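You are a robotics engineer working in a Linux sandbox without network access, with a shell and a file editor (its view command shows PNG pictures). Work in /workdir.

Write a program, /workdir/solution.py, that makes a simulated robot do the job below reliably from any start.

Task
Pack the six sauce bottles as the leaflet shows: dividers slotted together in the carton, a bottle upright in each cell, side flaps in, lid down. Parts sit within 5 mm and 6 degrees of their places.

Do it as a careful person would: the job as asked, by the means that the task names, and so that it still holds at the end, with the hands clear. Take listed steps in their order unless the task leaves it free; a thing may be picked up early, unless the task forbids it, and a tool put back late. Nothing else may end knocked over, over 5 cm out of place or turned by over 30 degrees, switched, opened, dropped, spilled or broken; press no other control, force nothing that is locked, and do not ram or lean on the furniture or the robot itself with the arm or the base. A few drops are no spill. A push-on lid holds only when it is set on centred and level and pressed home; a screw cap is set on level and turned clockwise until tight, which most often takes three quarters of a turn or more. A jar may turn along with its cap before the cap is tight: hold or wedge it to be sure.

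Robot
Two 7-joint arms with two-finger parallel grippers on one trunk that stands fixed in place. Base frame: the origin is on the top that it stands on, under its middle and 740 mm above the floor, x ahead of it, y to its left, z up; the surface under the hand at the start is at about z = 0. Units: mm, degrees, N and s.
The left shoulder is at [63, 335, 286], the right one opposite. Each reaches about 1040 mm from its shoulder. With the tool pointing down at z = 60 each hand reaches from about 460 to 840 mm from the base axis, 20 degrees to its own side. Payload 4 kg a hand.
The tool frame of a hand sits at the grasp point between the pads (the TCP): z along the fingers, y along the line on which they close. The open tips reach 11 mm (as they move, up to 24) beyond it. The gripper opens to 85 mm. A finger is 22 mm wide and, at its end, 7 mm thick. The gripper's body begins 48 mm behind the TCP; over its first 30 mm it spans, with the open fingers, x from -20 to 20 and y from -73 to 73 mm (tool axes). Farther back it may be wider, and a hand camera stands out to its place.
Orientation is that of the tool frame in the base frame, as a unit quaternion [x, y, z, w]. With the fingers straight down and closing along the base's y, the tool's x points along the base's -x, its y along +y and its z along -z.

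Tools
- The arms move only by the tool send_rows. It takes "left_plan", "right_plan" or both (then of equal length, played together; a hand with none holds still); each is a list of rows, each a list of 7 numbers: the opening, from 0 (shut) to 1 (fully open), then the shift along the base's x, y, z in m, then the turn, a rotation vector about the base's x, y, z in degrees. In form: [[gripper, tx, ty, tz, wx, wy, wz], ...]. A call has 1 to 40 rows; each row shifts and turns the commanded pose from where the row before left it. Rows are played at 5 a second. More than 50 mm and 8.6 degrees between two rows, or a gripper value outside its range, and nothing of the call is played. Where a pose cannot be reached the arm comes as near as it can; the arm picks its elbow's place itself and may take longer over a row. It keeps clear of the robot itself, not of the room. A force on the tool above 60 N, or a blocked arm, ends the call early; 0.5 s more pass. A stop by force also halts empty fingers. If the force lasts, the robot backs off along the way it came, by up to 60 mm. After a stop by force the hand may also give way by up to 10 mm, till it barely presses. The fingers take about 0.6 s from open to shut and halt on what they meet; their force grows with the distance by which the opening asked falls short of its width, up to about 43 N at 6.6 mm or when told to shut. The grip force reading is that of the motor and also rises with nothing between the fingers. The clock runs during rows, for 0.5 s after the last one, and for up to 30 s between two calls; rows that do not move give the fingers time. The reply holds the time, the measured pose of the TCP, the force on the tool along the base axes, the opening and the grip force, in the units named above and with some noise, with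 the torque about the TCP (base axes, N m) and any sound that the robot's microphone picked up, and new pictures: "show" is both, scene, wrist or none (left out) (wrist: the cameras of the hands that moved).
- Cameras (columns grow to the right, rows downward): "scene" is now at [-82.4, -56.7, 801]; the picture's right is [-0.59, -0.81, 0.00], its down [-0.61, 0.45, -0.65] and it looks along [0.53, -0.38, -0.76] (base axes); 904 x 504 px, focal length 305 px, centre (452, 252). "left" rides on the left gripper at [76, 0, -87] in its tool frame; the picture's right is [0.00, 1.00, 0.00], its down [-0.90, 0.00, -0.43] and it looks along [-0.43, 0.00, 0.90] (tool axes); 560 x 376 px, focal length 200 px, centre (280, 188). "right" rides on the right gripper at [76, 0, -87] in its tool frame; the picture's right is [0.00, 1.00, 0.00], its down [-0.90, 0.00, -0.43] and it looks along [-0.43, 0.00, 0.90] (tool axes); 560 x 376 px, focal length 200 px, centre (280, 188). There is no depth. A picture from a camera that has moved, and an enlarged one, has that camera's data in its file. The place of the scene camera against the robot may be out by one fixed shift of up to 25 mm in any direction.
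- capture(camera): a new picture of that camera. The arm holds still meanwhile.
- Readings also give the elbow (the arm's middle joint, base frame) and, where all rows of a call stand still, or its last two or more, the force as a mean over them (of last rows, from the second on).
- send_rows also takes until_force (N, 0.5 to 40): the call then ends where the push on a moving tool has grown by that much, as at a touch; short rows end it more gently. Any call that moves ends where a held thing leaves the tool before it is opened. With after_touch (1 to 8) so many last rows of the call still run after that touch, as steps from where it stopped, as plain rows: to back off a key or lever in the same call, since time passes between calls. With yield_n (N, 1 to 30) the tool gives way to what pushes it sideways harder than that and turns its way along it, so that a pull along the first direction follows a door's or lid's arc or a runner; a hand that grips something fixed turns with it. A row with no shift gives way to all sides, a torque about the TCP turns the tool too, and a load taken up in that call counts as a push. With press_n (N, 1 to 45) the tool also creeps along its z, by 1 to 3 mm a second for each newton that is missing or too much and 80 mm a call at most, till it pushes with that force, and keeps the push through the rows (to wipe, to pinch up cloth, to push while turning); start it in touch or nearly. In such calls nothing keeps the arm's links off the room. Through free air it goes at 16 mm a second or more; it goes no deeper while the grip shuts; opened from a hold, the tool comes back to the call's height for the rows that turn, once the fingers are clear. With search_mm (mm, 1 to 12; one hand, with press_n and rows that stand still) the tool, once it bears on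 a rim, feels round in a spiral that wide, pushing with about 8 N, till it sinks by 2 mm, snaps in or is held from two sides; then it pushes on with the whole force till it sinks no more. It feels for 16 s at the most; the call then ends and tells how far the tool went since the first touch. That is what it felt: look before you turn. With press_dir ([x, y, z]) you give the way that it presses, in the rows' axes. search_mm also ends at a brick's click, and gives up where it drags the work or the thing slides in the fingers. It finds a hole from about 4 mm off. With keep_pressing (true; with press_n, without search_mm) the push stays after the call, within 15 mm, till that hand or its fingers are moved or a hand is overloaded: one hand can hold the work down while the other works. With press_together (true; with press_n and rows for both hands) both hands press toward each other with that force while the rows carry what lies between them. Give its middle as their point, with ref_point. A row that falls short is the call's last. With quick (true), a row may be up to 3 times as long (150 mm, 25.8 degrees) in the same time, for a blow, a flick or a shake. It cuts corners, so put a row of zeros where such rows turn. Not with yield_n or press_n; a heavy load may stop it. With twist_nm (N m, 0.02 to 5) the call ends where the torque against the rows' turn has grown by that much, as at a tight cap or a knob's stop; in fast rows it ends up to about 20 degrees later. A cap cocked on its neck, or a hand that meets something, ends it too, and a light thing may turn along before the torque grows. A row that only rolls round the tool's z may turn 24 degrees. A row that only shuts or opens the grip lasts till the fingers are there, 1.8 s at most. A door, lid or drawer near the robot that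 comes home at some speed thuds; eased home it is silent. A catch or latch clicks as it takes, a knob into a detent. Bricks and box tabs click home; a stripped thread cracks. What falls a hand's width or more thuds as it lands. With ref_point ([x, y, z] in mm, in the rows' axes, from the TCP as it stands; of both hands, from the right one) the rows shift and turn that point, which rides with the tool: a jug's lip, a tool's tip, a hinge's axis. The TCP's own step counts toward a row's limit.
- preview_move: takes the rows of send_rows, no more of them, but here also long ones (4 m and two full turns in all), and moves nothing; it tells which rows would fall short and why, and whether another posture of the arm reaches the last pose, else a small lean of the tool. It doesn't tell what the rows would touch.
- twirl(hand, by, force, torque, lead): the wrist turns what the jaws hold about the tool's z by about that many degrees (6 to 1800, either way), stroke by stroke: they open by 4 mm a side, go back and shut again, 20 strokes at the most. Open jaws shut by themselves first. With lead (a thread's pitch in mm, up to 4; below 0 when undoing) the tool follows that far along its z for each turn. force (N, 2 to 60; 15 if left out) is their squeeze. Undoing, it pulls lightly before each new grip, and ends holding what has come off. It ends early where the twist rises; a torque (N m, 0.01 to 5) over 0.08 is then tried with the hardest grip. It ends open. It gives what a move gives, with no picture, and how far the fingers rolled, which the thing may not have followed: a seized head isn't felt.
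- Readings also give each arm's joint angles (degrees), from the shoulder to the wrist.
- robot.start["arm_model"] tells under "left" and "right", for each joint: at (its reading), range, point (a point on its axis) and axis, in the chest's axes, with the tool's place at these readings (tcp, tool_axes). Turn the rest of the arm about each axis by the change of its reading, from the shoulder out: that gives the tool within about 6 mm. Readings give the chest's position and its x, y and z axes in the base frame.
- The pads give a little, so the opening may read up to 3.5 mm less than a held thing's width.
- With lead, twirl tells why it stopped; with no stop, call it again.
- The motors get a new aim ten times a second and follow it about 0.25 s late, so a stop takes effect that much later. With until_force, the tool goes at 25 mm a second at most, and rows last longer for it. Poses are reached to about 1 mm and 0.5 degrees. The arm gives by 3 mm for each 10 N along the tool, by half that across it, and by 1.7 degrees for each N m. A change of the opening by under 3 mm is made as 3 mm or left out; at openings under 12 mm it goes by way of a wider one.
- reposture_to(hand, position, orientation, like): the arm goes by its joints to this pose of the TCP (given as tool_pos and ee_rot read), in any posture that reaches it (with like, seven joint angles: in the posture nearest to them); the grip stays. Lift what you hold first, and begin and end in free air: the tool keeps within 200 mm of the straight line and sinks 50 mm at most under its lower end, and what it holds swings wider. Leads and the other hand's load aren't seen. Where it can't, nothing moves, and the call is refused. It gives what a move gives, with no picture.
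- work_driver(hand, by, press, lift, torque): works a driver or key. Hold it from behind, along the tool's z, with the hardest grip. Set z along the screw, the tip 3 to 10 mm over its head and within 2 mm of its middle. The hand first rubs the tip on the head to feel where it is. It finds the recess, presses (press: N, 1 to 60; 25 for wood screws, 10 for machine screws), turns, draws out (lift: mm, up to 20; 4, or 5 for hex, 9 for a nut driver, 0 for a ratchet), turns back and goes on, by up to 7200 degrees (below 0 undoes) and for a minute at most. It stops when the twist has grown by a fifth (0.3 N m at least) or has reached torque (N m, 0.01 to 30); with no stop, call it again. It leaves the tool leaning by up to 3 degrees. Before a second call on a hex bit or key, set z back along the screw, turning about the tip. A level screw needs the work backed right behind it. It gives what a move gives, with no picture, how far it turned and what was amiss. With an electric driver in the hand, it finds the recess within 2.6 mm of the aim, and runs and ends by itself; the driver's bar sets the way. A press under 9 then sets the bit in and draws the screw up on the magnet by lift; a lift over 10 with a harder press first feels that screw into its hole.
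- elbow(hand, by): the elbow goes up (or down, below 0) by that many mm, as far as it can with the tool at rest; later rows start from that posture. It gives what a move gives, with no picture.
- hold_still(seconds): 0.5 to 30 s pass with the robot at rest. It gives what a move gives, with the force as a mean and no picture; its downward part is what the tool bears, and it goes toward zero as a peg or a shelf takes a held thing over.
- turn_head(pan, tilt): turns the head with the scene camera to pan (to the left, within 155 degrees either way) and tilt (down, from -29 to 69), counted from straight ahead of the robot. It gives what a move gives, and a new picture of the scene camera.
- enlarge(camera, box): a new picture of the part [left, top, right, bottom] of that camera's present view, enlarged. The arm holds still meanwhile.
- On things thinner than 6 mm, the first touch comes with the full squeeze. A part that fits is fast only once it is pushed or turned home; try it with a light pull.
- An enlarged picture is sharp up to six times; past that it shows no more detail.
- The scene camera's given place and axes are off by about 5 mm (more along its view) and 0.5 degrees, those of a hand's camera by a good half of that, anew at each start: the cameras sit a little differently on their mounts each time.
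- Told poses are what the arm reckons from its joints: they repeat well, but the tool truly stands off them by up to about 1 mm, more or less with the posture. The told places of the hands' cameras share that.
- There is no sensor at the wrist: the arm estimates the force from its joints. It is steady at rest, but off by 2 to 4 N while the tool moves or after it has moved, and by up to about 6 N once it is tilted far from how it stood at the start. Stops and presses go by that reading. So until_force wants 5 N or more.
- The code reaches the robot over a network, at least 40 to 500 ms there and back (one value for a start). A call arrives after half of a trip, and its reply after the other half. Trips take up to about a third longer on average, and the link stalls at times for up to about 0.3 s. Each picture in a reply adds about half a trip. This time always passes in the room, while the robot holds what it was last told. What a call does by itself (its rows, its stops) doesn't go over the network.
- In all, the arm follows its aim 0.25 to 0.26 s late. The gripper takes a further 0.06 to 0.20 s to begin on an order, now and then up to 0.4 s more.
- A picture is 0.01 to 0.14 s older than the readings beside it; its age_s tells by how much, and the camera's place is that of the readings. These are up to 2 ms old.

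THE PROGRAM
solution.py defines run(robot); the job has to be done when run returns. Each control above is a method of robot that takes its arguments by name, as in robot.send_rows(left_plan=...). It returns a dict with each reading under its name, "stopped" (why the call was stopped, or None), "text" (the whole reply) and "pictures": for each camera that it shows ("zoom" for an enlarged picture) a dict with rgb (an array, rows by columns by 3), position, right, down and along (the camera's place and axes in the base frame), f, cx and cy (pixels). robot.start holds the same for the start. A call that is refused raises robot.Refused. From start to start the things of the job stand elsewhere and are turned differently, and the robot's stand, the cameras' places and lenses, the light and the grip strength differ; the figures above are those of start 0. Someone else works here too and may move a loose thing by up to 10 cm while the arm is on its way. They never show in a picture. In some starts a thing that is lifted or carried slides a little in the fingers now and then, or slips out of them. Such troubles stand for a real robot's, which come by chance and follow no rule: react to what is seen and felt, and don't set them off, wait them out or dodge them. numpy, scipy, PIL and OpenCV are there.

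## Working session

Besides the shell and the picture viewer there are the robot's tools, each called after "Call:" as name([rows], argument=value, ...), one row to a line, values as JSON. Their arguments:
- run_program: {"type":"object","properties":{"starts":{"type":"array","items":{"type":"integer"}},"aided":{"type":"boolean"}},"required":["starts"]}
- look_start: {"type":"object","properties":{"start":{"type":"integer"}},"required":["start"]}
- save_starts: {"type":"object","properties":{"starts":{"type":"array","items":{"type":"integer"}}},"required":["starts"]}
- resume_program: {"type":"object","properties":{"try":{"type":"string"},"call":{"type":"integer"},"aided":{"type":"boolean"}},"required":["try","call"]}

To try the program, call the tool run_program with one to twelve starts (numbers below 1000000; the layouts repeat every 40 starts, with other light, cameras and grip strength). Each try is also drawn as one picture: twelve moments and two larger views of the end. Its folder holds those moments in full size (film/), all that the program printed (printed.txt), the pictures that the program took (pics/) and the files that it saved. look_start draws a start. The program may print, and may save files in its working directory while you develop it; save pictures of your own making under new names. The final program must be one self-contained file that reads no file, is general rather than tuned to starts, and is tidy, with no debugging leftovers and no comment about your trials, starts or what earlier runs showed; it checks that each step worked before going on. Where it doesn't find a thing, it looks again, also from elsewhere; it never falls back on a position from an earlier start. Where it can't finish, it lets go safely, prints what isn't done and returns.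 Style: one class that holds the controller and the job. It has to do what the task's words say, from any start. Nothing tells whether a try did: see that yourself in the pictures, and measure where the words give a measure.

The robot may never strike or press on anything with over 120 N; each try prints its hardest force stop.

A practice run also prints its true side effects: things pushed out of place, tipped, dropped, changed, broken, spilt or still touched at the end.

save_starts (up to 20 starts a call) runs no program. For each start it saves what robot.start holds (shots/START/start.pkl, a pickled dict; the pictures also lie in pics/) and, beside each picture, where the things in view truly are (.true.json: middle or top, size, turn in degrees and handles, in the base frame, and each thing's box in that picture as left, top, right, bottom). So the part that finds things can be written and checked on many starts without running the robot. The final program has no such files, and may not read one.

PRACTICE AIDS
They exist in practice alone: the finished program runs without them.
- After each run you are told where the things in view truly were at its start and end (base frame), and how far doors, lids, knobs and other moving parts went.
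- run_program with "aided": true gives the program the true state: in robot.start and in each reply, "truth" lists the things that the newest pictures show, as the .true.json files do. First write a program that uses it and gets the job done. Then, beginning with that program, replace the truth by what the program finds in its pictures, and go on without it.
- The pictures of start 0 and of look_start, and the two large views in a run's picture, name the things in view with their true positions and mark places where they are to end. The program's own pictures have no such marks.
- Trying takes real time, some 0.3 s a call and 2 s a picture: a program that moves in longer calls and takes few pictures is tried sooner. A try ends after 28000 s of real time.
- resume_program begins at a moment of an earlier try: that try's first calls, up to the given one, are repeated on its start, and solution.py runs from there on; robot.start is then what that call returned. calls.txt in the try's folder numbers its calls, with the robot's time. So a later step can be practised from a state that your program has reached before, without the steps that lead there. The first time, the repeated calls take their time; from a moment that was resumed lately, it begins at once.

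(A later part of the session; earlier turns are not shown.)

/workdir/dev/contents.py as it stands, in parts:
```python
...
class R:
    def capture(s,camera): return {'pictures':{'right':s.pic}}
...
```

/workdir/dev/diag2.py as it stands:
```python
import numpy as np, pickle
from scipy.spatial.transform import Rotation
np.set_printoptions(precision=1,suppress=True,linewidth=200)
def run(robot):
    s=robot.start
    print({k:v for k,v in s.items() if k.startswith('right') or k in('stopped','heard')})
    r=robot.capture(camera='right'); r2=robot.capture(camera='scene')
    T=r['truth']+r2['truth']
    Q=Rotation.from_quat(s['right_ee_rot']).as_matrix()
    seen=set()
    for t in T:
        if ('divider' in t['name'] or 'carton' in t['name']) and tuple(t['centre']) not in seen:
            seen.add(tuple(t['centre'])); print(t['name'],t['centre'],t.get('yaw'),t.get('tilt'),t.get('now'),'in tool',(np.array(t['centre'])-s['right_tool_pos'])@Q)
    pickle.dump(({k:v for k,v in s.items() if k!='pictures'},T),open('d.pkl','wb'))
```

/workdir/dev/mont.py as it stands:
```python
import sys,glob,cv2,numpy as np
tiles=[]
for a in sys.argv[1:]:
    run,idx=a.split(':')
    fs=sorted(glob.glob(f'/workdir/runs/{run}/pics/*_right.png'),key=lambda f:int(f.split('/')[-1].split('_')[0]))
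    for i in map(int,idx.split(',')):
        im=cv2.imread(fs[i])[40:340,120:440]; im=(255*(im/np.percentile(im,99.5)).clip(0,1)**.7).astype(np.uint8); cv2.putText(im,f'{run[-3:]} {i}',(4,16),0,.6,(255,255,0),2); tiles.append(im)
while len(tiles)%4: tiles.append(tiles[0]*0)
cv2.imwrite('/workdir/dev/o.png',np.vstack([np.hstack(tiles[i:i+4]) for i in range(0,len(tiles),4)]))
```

View /workdir/dev/contents_062.png

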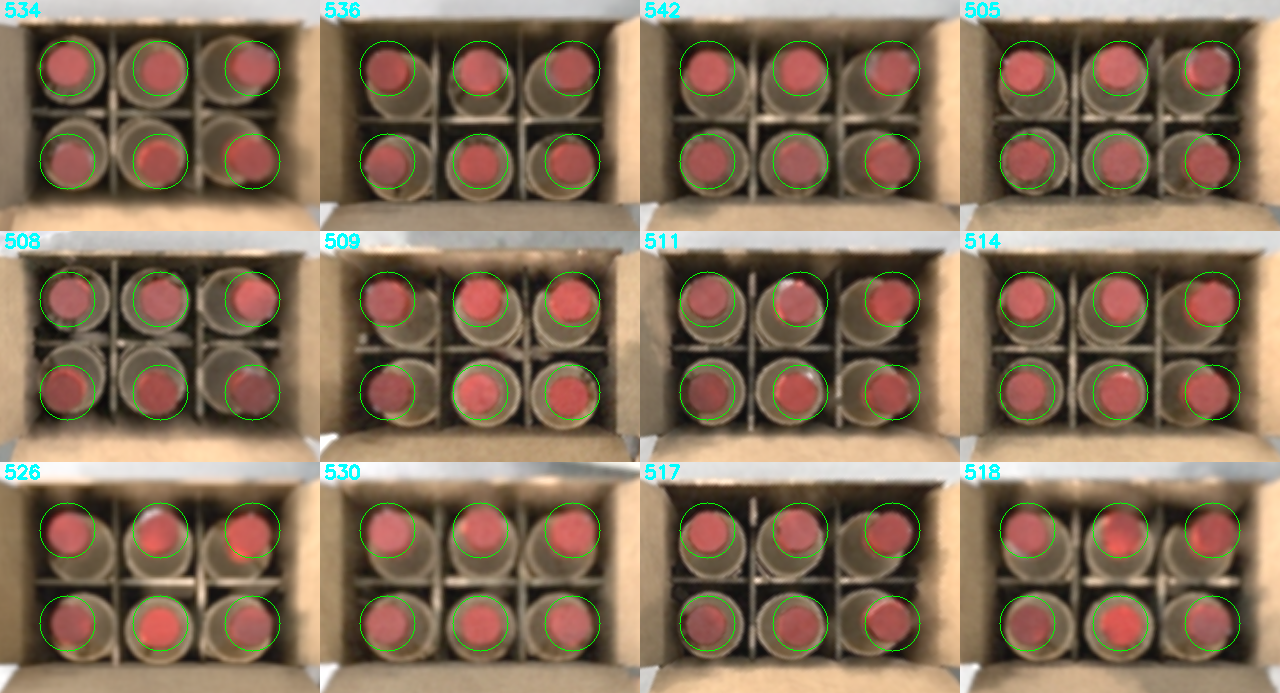

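View /workdir/runs/062_start509/film.png

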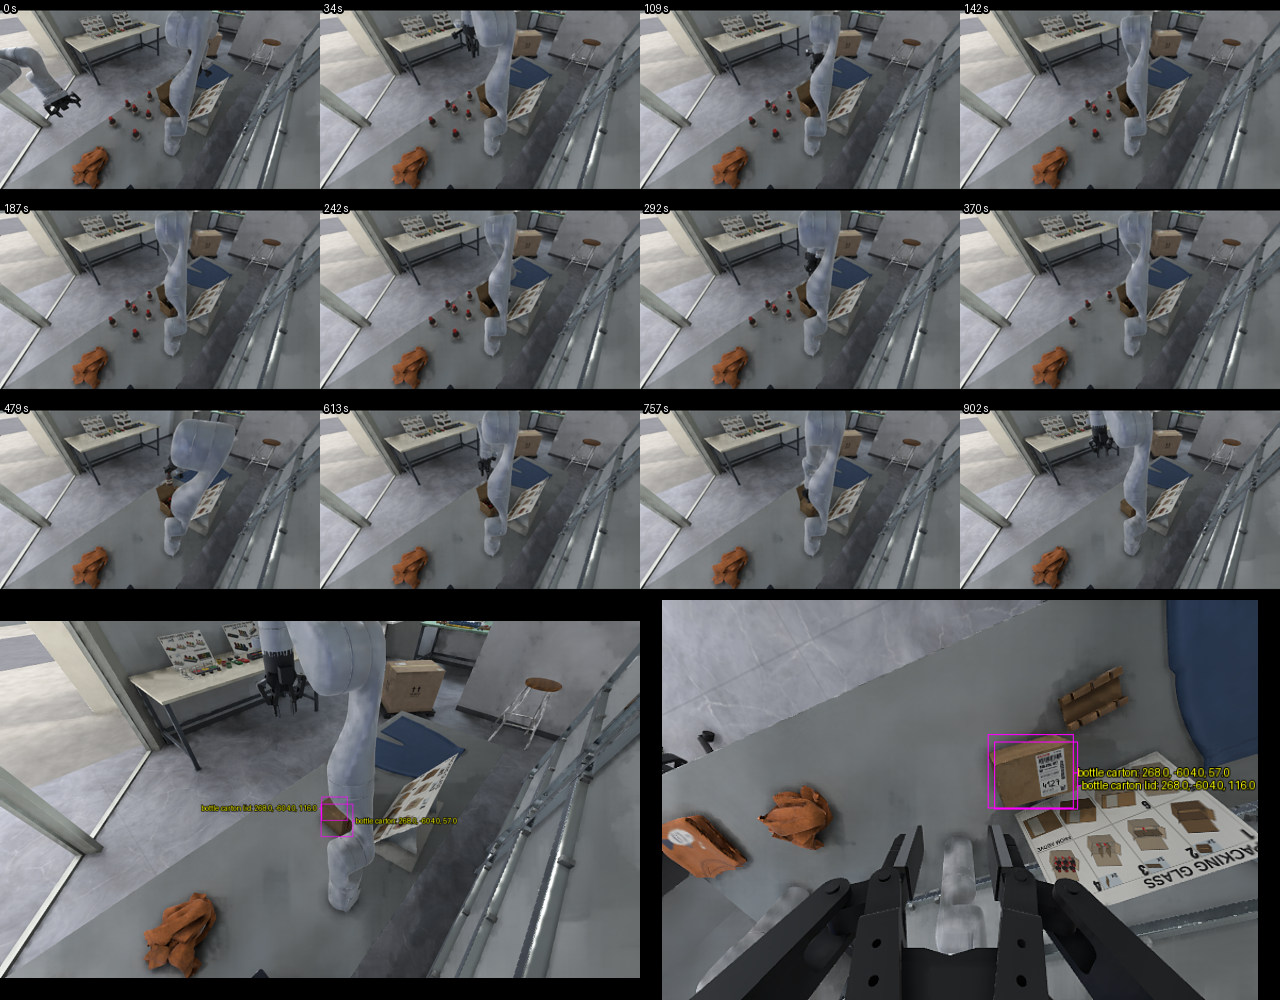

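```bash
cd /workdir/dev; python3 mont.py 062_start509:56,57,58,61,62,63,70,71 062_start534:66,67,68,69; sed -n 228,246p ../runs/062_start509/calls.txt
```

```text
228 480.2 s send_rows
229 481.4 s send_rows
230 481.5 s capture
231 483.1 s send_rows
232 483.1 s capture
233 484.8 s send_rows
234 486.7 s send_rows
235 487.8 s send_rows
236 487.9 s capture
237 489.4 s send_rows
238 489.4 s capture
239 490.8 s send_rows
240 497.0 s send_rows
241 498.5 s send_rows
242 500.5 s send_rows
243 500.6 s capture
244 508.5 s reposture_to
245 509.7 s send_rows
246 509.8 s capture
```

View /workdir/dev/o.png

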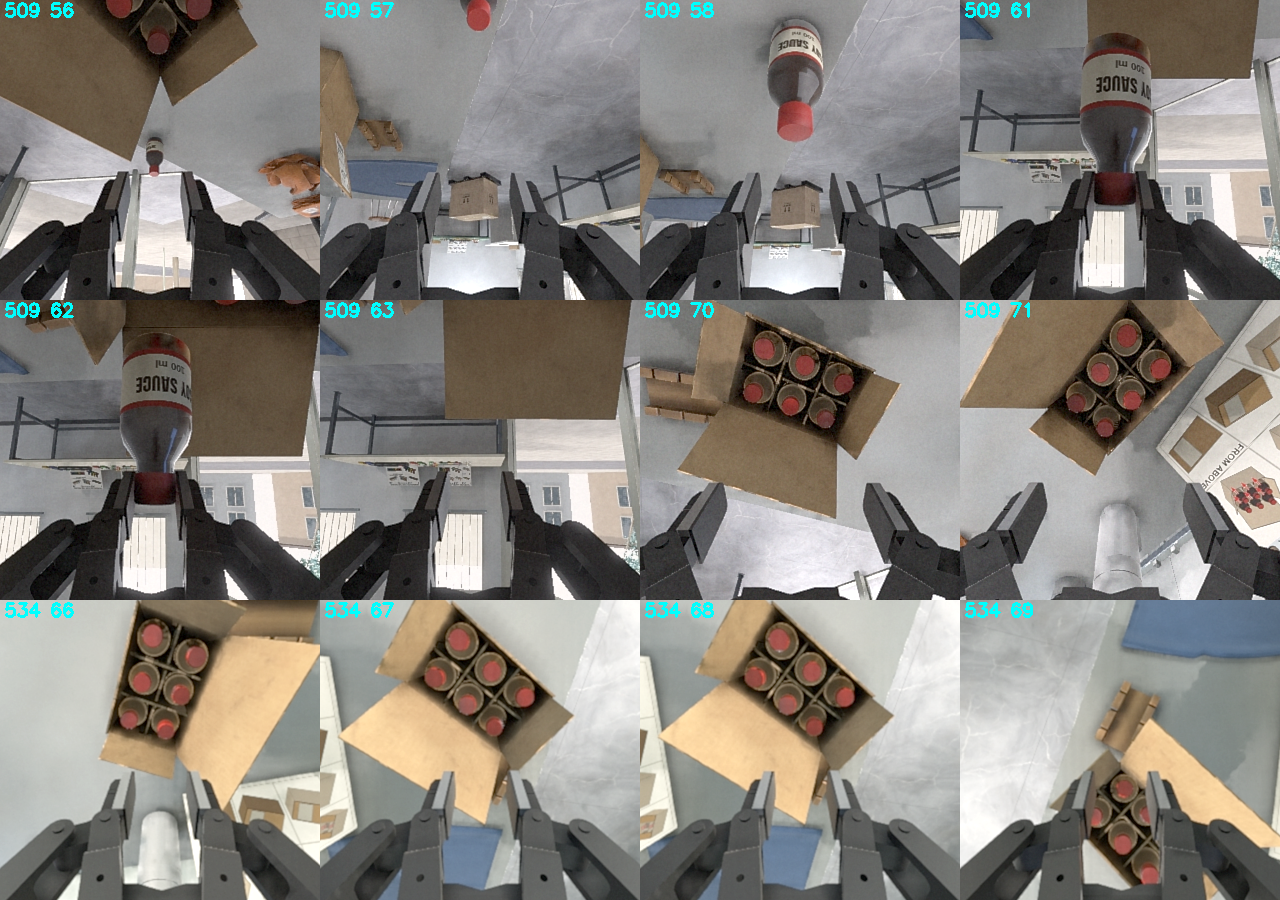

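```bash
cd /workdir/dev; cp diag2.py ../solution.py
```

```text
(no output)
```

Call:
resume_program(try="062_start509", call=240, aided=true)

```text
start 509: the program ran to its end; ended at 497 s after 2 calls; force stops 0; side effects: sauce is still touched; glass carton right is still touched; picture: runs/063_start509/film.png
truly, at the start (base frame, mm): bottle carton middle [275.0, -603.0, 57.0], turned -93.0 degrees; long divider middle [377.0, -843.0, 50.0], turned -171.0 degrees; short divider middle [370.0, -799.0, 50.0], turned -171.0 degrees; short divider middle [364.0, -754.0, 50.0], turned -171.0 degrees; sauce bottle middle [499.0, -163.0, 52.0], turned -52.0 degrees; sauce bottle middle [345.0, -394.0, 52.0], turned -133.0 degrees; sauce bottle middle [468.0, -353.0, 52.0], turned 131.0 degrees; sauce bottle middle [493.0, -544.0, 52.0], turned 142.0 degrees; sauce bottle middle [289.0, -221.0, 52.0], turned 113.0 degrees; sauce bottle middle [551.0, -343.0, 52.0], turned -92.0 degrees; bottle carton second side flap middle [270.0, -700.0, 132.0], turned to 118.0 degrees (shut 0.0, open 170.0); bottle carton lid middle [354.0, -607.0, 169.0], turned to 112.0 degrees (shut 0.0, open 170.0); bottle carton first side flap middle [279.0, -506.0, 132.0], turned to 118.0 degrees (shut 0.0, open 170.0); leaflet middle [53.0, -761.0, 133.0], turned 98.0 degrees; orange t-shirt middle [340.0, 86.0, 28.0], its own corners (two of the hem, then the upper outer ends) [[403.0, 68.0, 2.0], [374.0, 155.0, 2.0], [344.0, 182.0, 1.0], [384.0, 4.0, 1.0]], the middle of its top edge [240.0, 107.0, 2.0], 20% lying open; divider rest middle [370.0, -799.0, 12.0], turned 99.0 degrees
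truly, at the end (base frame, mm): bottle carton middle [274.0, -602.0, 57.0], turned -94.0 degrees; long divider middle [274.0, -602.0, 45.0], turned 86.0 degrees; short divider middle [275.0, -573.0, 45.0], turned -3.0 degrees; short divider middle [272.0, -631.0, 45.0], turned -5.0 degrees; sauce bottle middle [250.0, -542.0, 55.0], turned 170.0 degrees; sauce bottle middle [241.0, -658.0, 55.0], turned 178.0 degrees; sauce bottle middle [244.0, -601.0, 55.0], turned 82.0 degrees; sauce bottle middle [306.0, -547.0, 55.0], turned -86.0 degrees; sauce bottle middle [303.0, -604.0, 55.0], turned -101.0 degrees; sauce bottle middle [303.0, -660.0, 60.0], turned -27.0 degrees; bottle carton second side flap middle [267.0, -711.0, 117.0], turned to 170.0 degrees (shut 0.0, open 170.0); bottle carton lid middle [354.0, -607.0, 169.0], turned to 112.1 degrees (shut 0.0, open 170.0); bottle carton first side flap middle [280.0, -505.0, 132.0], turned to 118.0 degrees (shut 0.0, open 170.0); divider rest middle [370.0, -798.0, 12.0], turned 99.0 degrees; leaflet middle [53.0, -761.0, 133.0], turned 98.0 degrees
truly, parts that move: bottle carton second side flap turns from 0 (shut) to 170 (open) degrees: 118 at the start, 118 to 170 on the way, 170 at the end; bottle carton lid turns from 0 (shut) to 170 (open) degrees: 112 at the start, 112 to 112.1 on the way, 112.1 at the end; bottle carton first side flap turns from 0 (shut) to 170 (open) degrees: 118 at the start, 118 to 118 on the way, 118 at the end
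{'stopped': "stopped in row 28 (right hand): the force on the tool changed by as much as was asked; the commanded pose now lies on the row's line, as far along as the tool got", 'right_tool_pos': [292.5, -659.3, 112.6], 'right_ee_rot': [0.027, 0.895, -0.015, 0.445], 'right_wrist_force': [0.9, 0.4, 1.4], 'right_moment': [-0.34, 0.15, 0.04], 'right_width': 26.1, 'right_gripper_force': 19.5, 'right_joint angles': [-68.1, 43.5, 33.9, 132.9, -87.3, 75.7, -8.8], 'right_elbow': [163.0, -603.0, 589.1], "right joints allow a turn about the tool's z of": [160.0, -180.0]}
bottle carton [274.0, -602.0, 57.0] -94.0 0 None in tool [57.5 56.2 15.9]
bottle carton second side flap [267.0, -711.0, 117.0] None None 170.0 in tool [ 10.  -53.2 -20.3]
bottle carton lid [354.0, -607.0, 169.0] None None 112.1 in tool [-80.2  55.8  12.2]
bottle carton first side flap [280.0, -505.0, 132.0] None None 118.0 in tool [ -2.5 153.2 -29.5]
divider rest [370.0, -798.0, 12.0] 99.0 0 None in tool [  28.7 -133.4  129.4]
long divider [274.0, -602.0, 45.0] 86.0 0 None in tool [67.1 56.2 23.2]
short divider [275.0, -573.0, 45.0] -3.0 2 None in tool [67.5 85.2 22.5]
short divider [272.0, -631.0, 45.0] -5.0 0 None in tool [67.2 27.2 23. ]
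```

```bash
cd /workdir; cp dev/p3.py solution.py
```

```text
(no output)
```

```bash
cd /workdir/dev; cat shiftsize.py; cat layouts.py | head -20; nproc
```

```text
import numpy as np,pickle,types,multiprocessing as mp
src=open('p3.py').read().replace("[36 * self.frame","[self.size * self.frame"); M=types.ModuleType('m'); exec(src,M.__dict__)
S={410:((258,-418,-99),(362,-605,-173),[(542,-394),(506,-289),(469,-482),(425,-94),(174,-241),(427,-237)]),
416:((447,-572,-110),(474,-763,179),[(339,-407),(388,-211),(536,-352),(297,-291),(166,-327),(431,-396)]),
419:((205,-195,-72),(233,-414,-153),[(274,67),(409,5),(80,182),(286,168),(372,-186),(158,37)]),
422:((424,-504,-149),(361,-697,157),[(380,-314),(483,-82),(493,-277),(416,-202),(260,-233),(175,-62)]),
425:((267,-539,-163),(267,-735,179),[(379,-301),(314,-106),(327,-209),(169,-309),(166,-232),(194,-74)]),
426:((209,-50,99),(249,-253,151),[(224,150),(180,279),(93,55),(304,192),(75,-75),(-51,125)]),
431:((301,-514,-180),(330,-672,164),[(371,-99),(463,-301),(193,-136),(384,-307),(184,-318),(281,-232)])}
def one(s):
    c,r,bs=S[s]; b=M.BottlePacker(types.SimpleNamespace(start=pickle.load(open('/workdir/shots/0/start.pkl','rb'))))
    b.rest=np.r_[r,0.]; b.bottles=[np.array(p,float) for p in bs]; out=[]
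    for b.size in (0,18,24,28,36):
        b.carton=np.r_[c,112,118,118.]; sh=b.roomier_shift() if b.size else np.zeros(2); b.carton[:2]+=sh
        out.append('%d:%s div %.0f bot %.0f'%(b.size,(sh@b.standing(b.carton)[:2,:2]).round().astype(int),b.plan_divider(2).merit,min(b.plan_bottle(p).merit for p in b.bottles)))
    return s,' | '.join(out)
with mp.Pool(4) as p:
    for r in p.map(one,S): print(*r)
import json,glob,pickle,numpy as np
def things(s):
    out=[]
    for f in glob.glob(f'/workdir/shots/{s}/pics/*.true.json'):
        for t in json.load(open(f))['things']:
            if not any(o['name']==t['name'] and o['centre']==t['centre'] for o in out): out.append(t)
    T={}
    for t in out: T.setdefault(t['name'],[]).append(t)
    return T
if __name__=='__main__':
  for s in range(40):
    T=things(s); st=pickle.load(open(f'/workdir/shots/{s}/start.pkl','rb'))
    L=T.get('leaflet',[None])[0]
    def loc(p):
        a=np.radians(L['yaw']); d=np.array(p[:2])-L['centre'][:2]
        return np.array([d[0]*np.cos(a)+d[1]*np.sin(a),-d[0]*np.sin(a)+d[1]*np.cos(a)])
    def dist(p): return np.linalg.norm(np.maximum(np.abs(loc(p))-[210,96],0))
    txt=''
    if L:
        for k in ('bottle carton','bottle carton lid','long divider','short divider','sauce bottle'):
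2
```

```bash
cd /workdir/dev; sed -n 40,62p ../runs/062_start536/calls.txt
```

```text
40 137.9 s send_rows
41 139.8 s send_rows
42 142.0 s send_rows
43 145.7 s send_rows
44 147.2 s send_rows
45 147.5 s capture
46 149.5 s send_rows
47 149.9 s capture
48 152.2 s send_rows
49 155.3 s send_rows
50 155.7 s capture
51 157.0 s send_rows
52 162.5 s send_rows
53 195.0 s send_rows
54 196.9 s send_rows
55 199.3 s send_rows
56 206.8 s reposture_to
57 208.2 s send_rows
58 208.6 s capture
59 212.4 s reposture_to
60 213.9 s send_rows
61 214.3 s capture
62 217.2 s reposture_to
```

```bash
cd /workdir; cat > solution.py <<'E'
def run(robot):
    robot.send_rows(right_plan=[[0,-0.004,0,0,0,0,0]]*10)
    robot.send_rows(right_plan=[[.17,0,0,0,0,0,0]]*5+[[.17,0,0,.02,0,0,0]]*10)
    robot.capture(camera='right')
E
```

```text
(no output)
```

Call:
resume_program(try="062_start536", call=53)

```text
start 536: the program ran to its end; ended at 203 s after 3 calls; force stops 0; side effects: none; picture: runs/064_start536/film.png
truly, at the start (base frame, mm): bottle carton middle [447.0, -572.0, 57.0], turned -110.0 degrees; long divider middle [474.0, -808.0, 50.0], turned 179.0 degrees; short divider middle [474.0, -763.0, 50.0], turned 179.0 degrees; short divider middle [474.0, -718.0, 50.0], turned 179.0 degrees; sauce bottle middle [339.0, -407.0, 52.0], turned 151.0 degrees; sauce bottle middle [388.0, -211.0, 52.0], turned -66.0 degrees; sauce bottle middle [537.0, -352.0, 52.0], turned 126.0 degrees; sauce bottle middle [297.0, -291.0, 52.0], turned 145.0 degrees; sauce bottle middle [166.0, -327.0, 52.0], turned -167.0 degrees; sauce bottle middle [431.0, -396.0, 52.0], turned 157.0 degrees; bottle carton first side flap middle [480.0, -480.0, 132.0], turned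 to 118.0 degrees (shut 0.0, open 170.0); bottle carton lid middle [523.0, -599.0, 169.0], turned to 112.0 degrees (shut 0.0, open 170.0); bottle carton second side flap middle [415.0, -663.0, 132.0], turned to 118.0 degrees (shut 0.0, open 170.0); orange t-shirt middle [340.0, 86.0, 28.0], its own corners (two of the hem, then the upper outer ends) [[403.0, 68.0, 2.0], [374.0, 155.0, 2.0], [344.0, 182.0, 1.0], [384.0, 4.0, 1.0]], the middle of its top edge [240.0, 107.0, 2.0], 20% lying open
truly, at the end (base frame, mm): bottle carton middle [391.0, -540.0, 57.0], turned -110.0 degrees; long divider middle [390.0, -541.0, 45.0], turned 70.0 degrees; short divider middle [474.0, -762.0, 50.0], turned 180.0 degrees; short divider middle [474.0, -717.0, 50.0], turned 180.0 degrees; sauce bottle middle [339.0, -407.0, 52.0], turned 151.0 degrees; sauce bottle middle [388.0, -211.0, 52.0], turned -66.0 degrees; sauce bottle middle [537.0, -352.0, 52.0], turned 126.0 degrees; sauce bottle middle [297.0, -291.0, 52.0], turned 145.0 degrees; sauce bottle middle [166.0, -327.0, 52.0], turned -167.0 degrees; sauce bottle middle [431.0, -396.0, 52.0], turned 157.0 degrees; bottle carton lid middle [466.0, -567.0, 169.0], turned to 112.4 degrees (shut 0.0, open 170.0); bottle carton second side flap middle [358.0, -632.0, 132.0], turned to 118.0 degrees (shut 0.0, open 170.0); bottle carton first side flap middle [423.0, -448.0, 132.0], turned to 118.0 degrees (shut 0.0, open 170.0); divider rest middle [474.0, -762.0, 12.0], turned 90.0 degrees; leaflet middle [94.0, -674.0, 133.0], turned 99.0 degrees
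truly, parts that move: bottle carton first side flap turns from 0 (shut) to 170 (open) degrees: 118 at the start, 118 to 118 on the way, 118 at the end; bottle carton lid turns from 0 (shut) to 170 (open) degrees: 112 at the start, 112 to 112.4 on the way, 112.4 at the end; bottle carton second side flap turns from 0 (shut) to 170 (open) degrees: 118 at the start, 118 to 118 on the way, 118 at the end
```

```bash
cd /workdir; cp dev/p3.py solution.py
```

```text
(no output)
```

```bash
cd /workdir; cmp solution.py dev/p3_v062.py && echo "solution.py is the final version"
```

```text
solution.py is the final version
```

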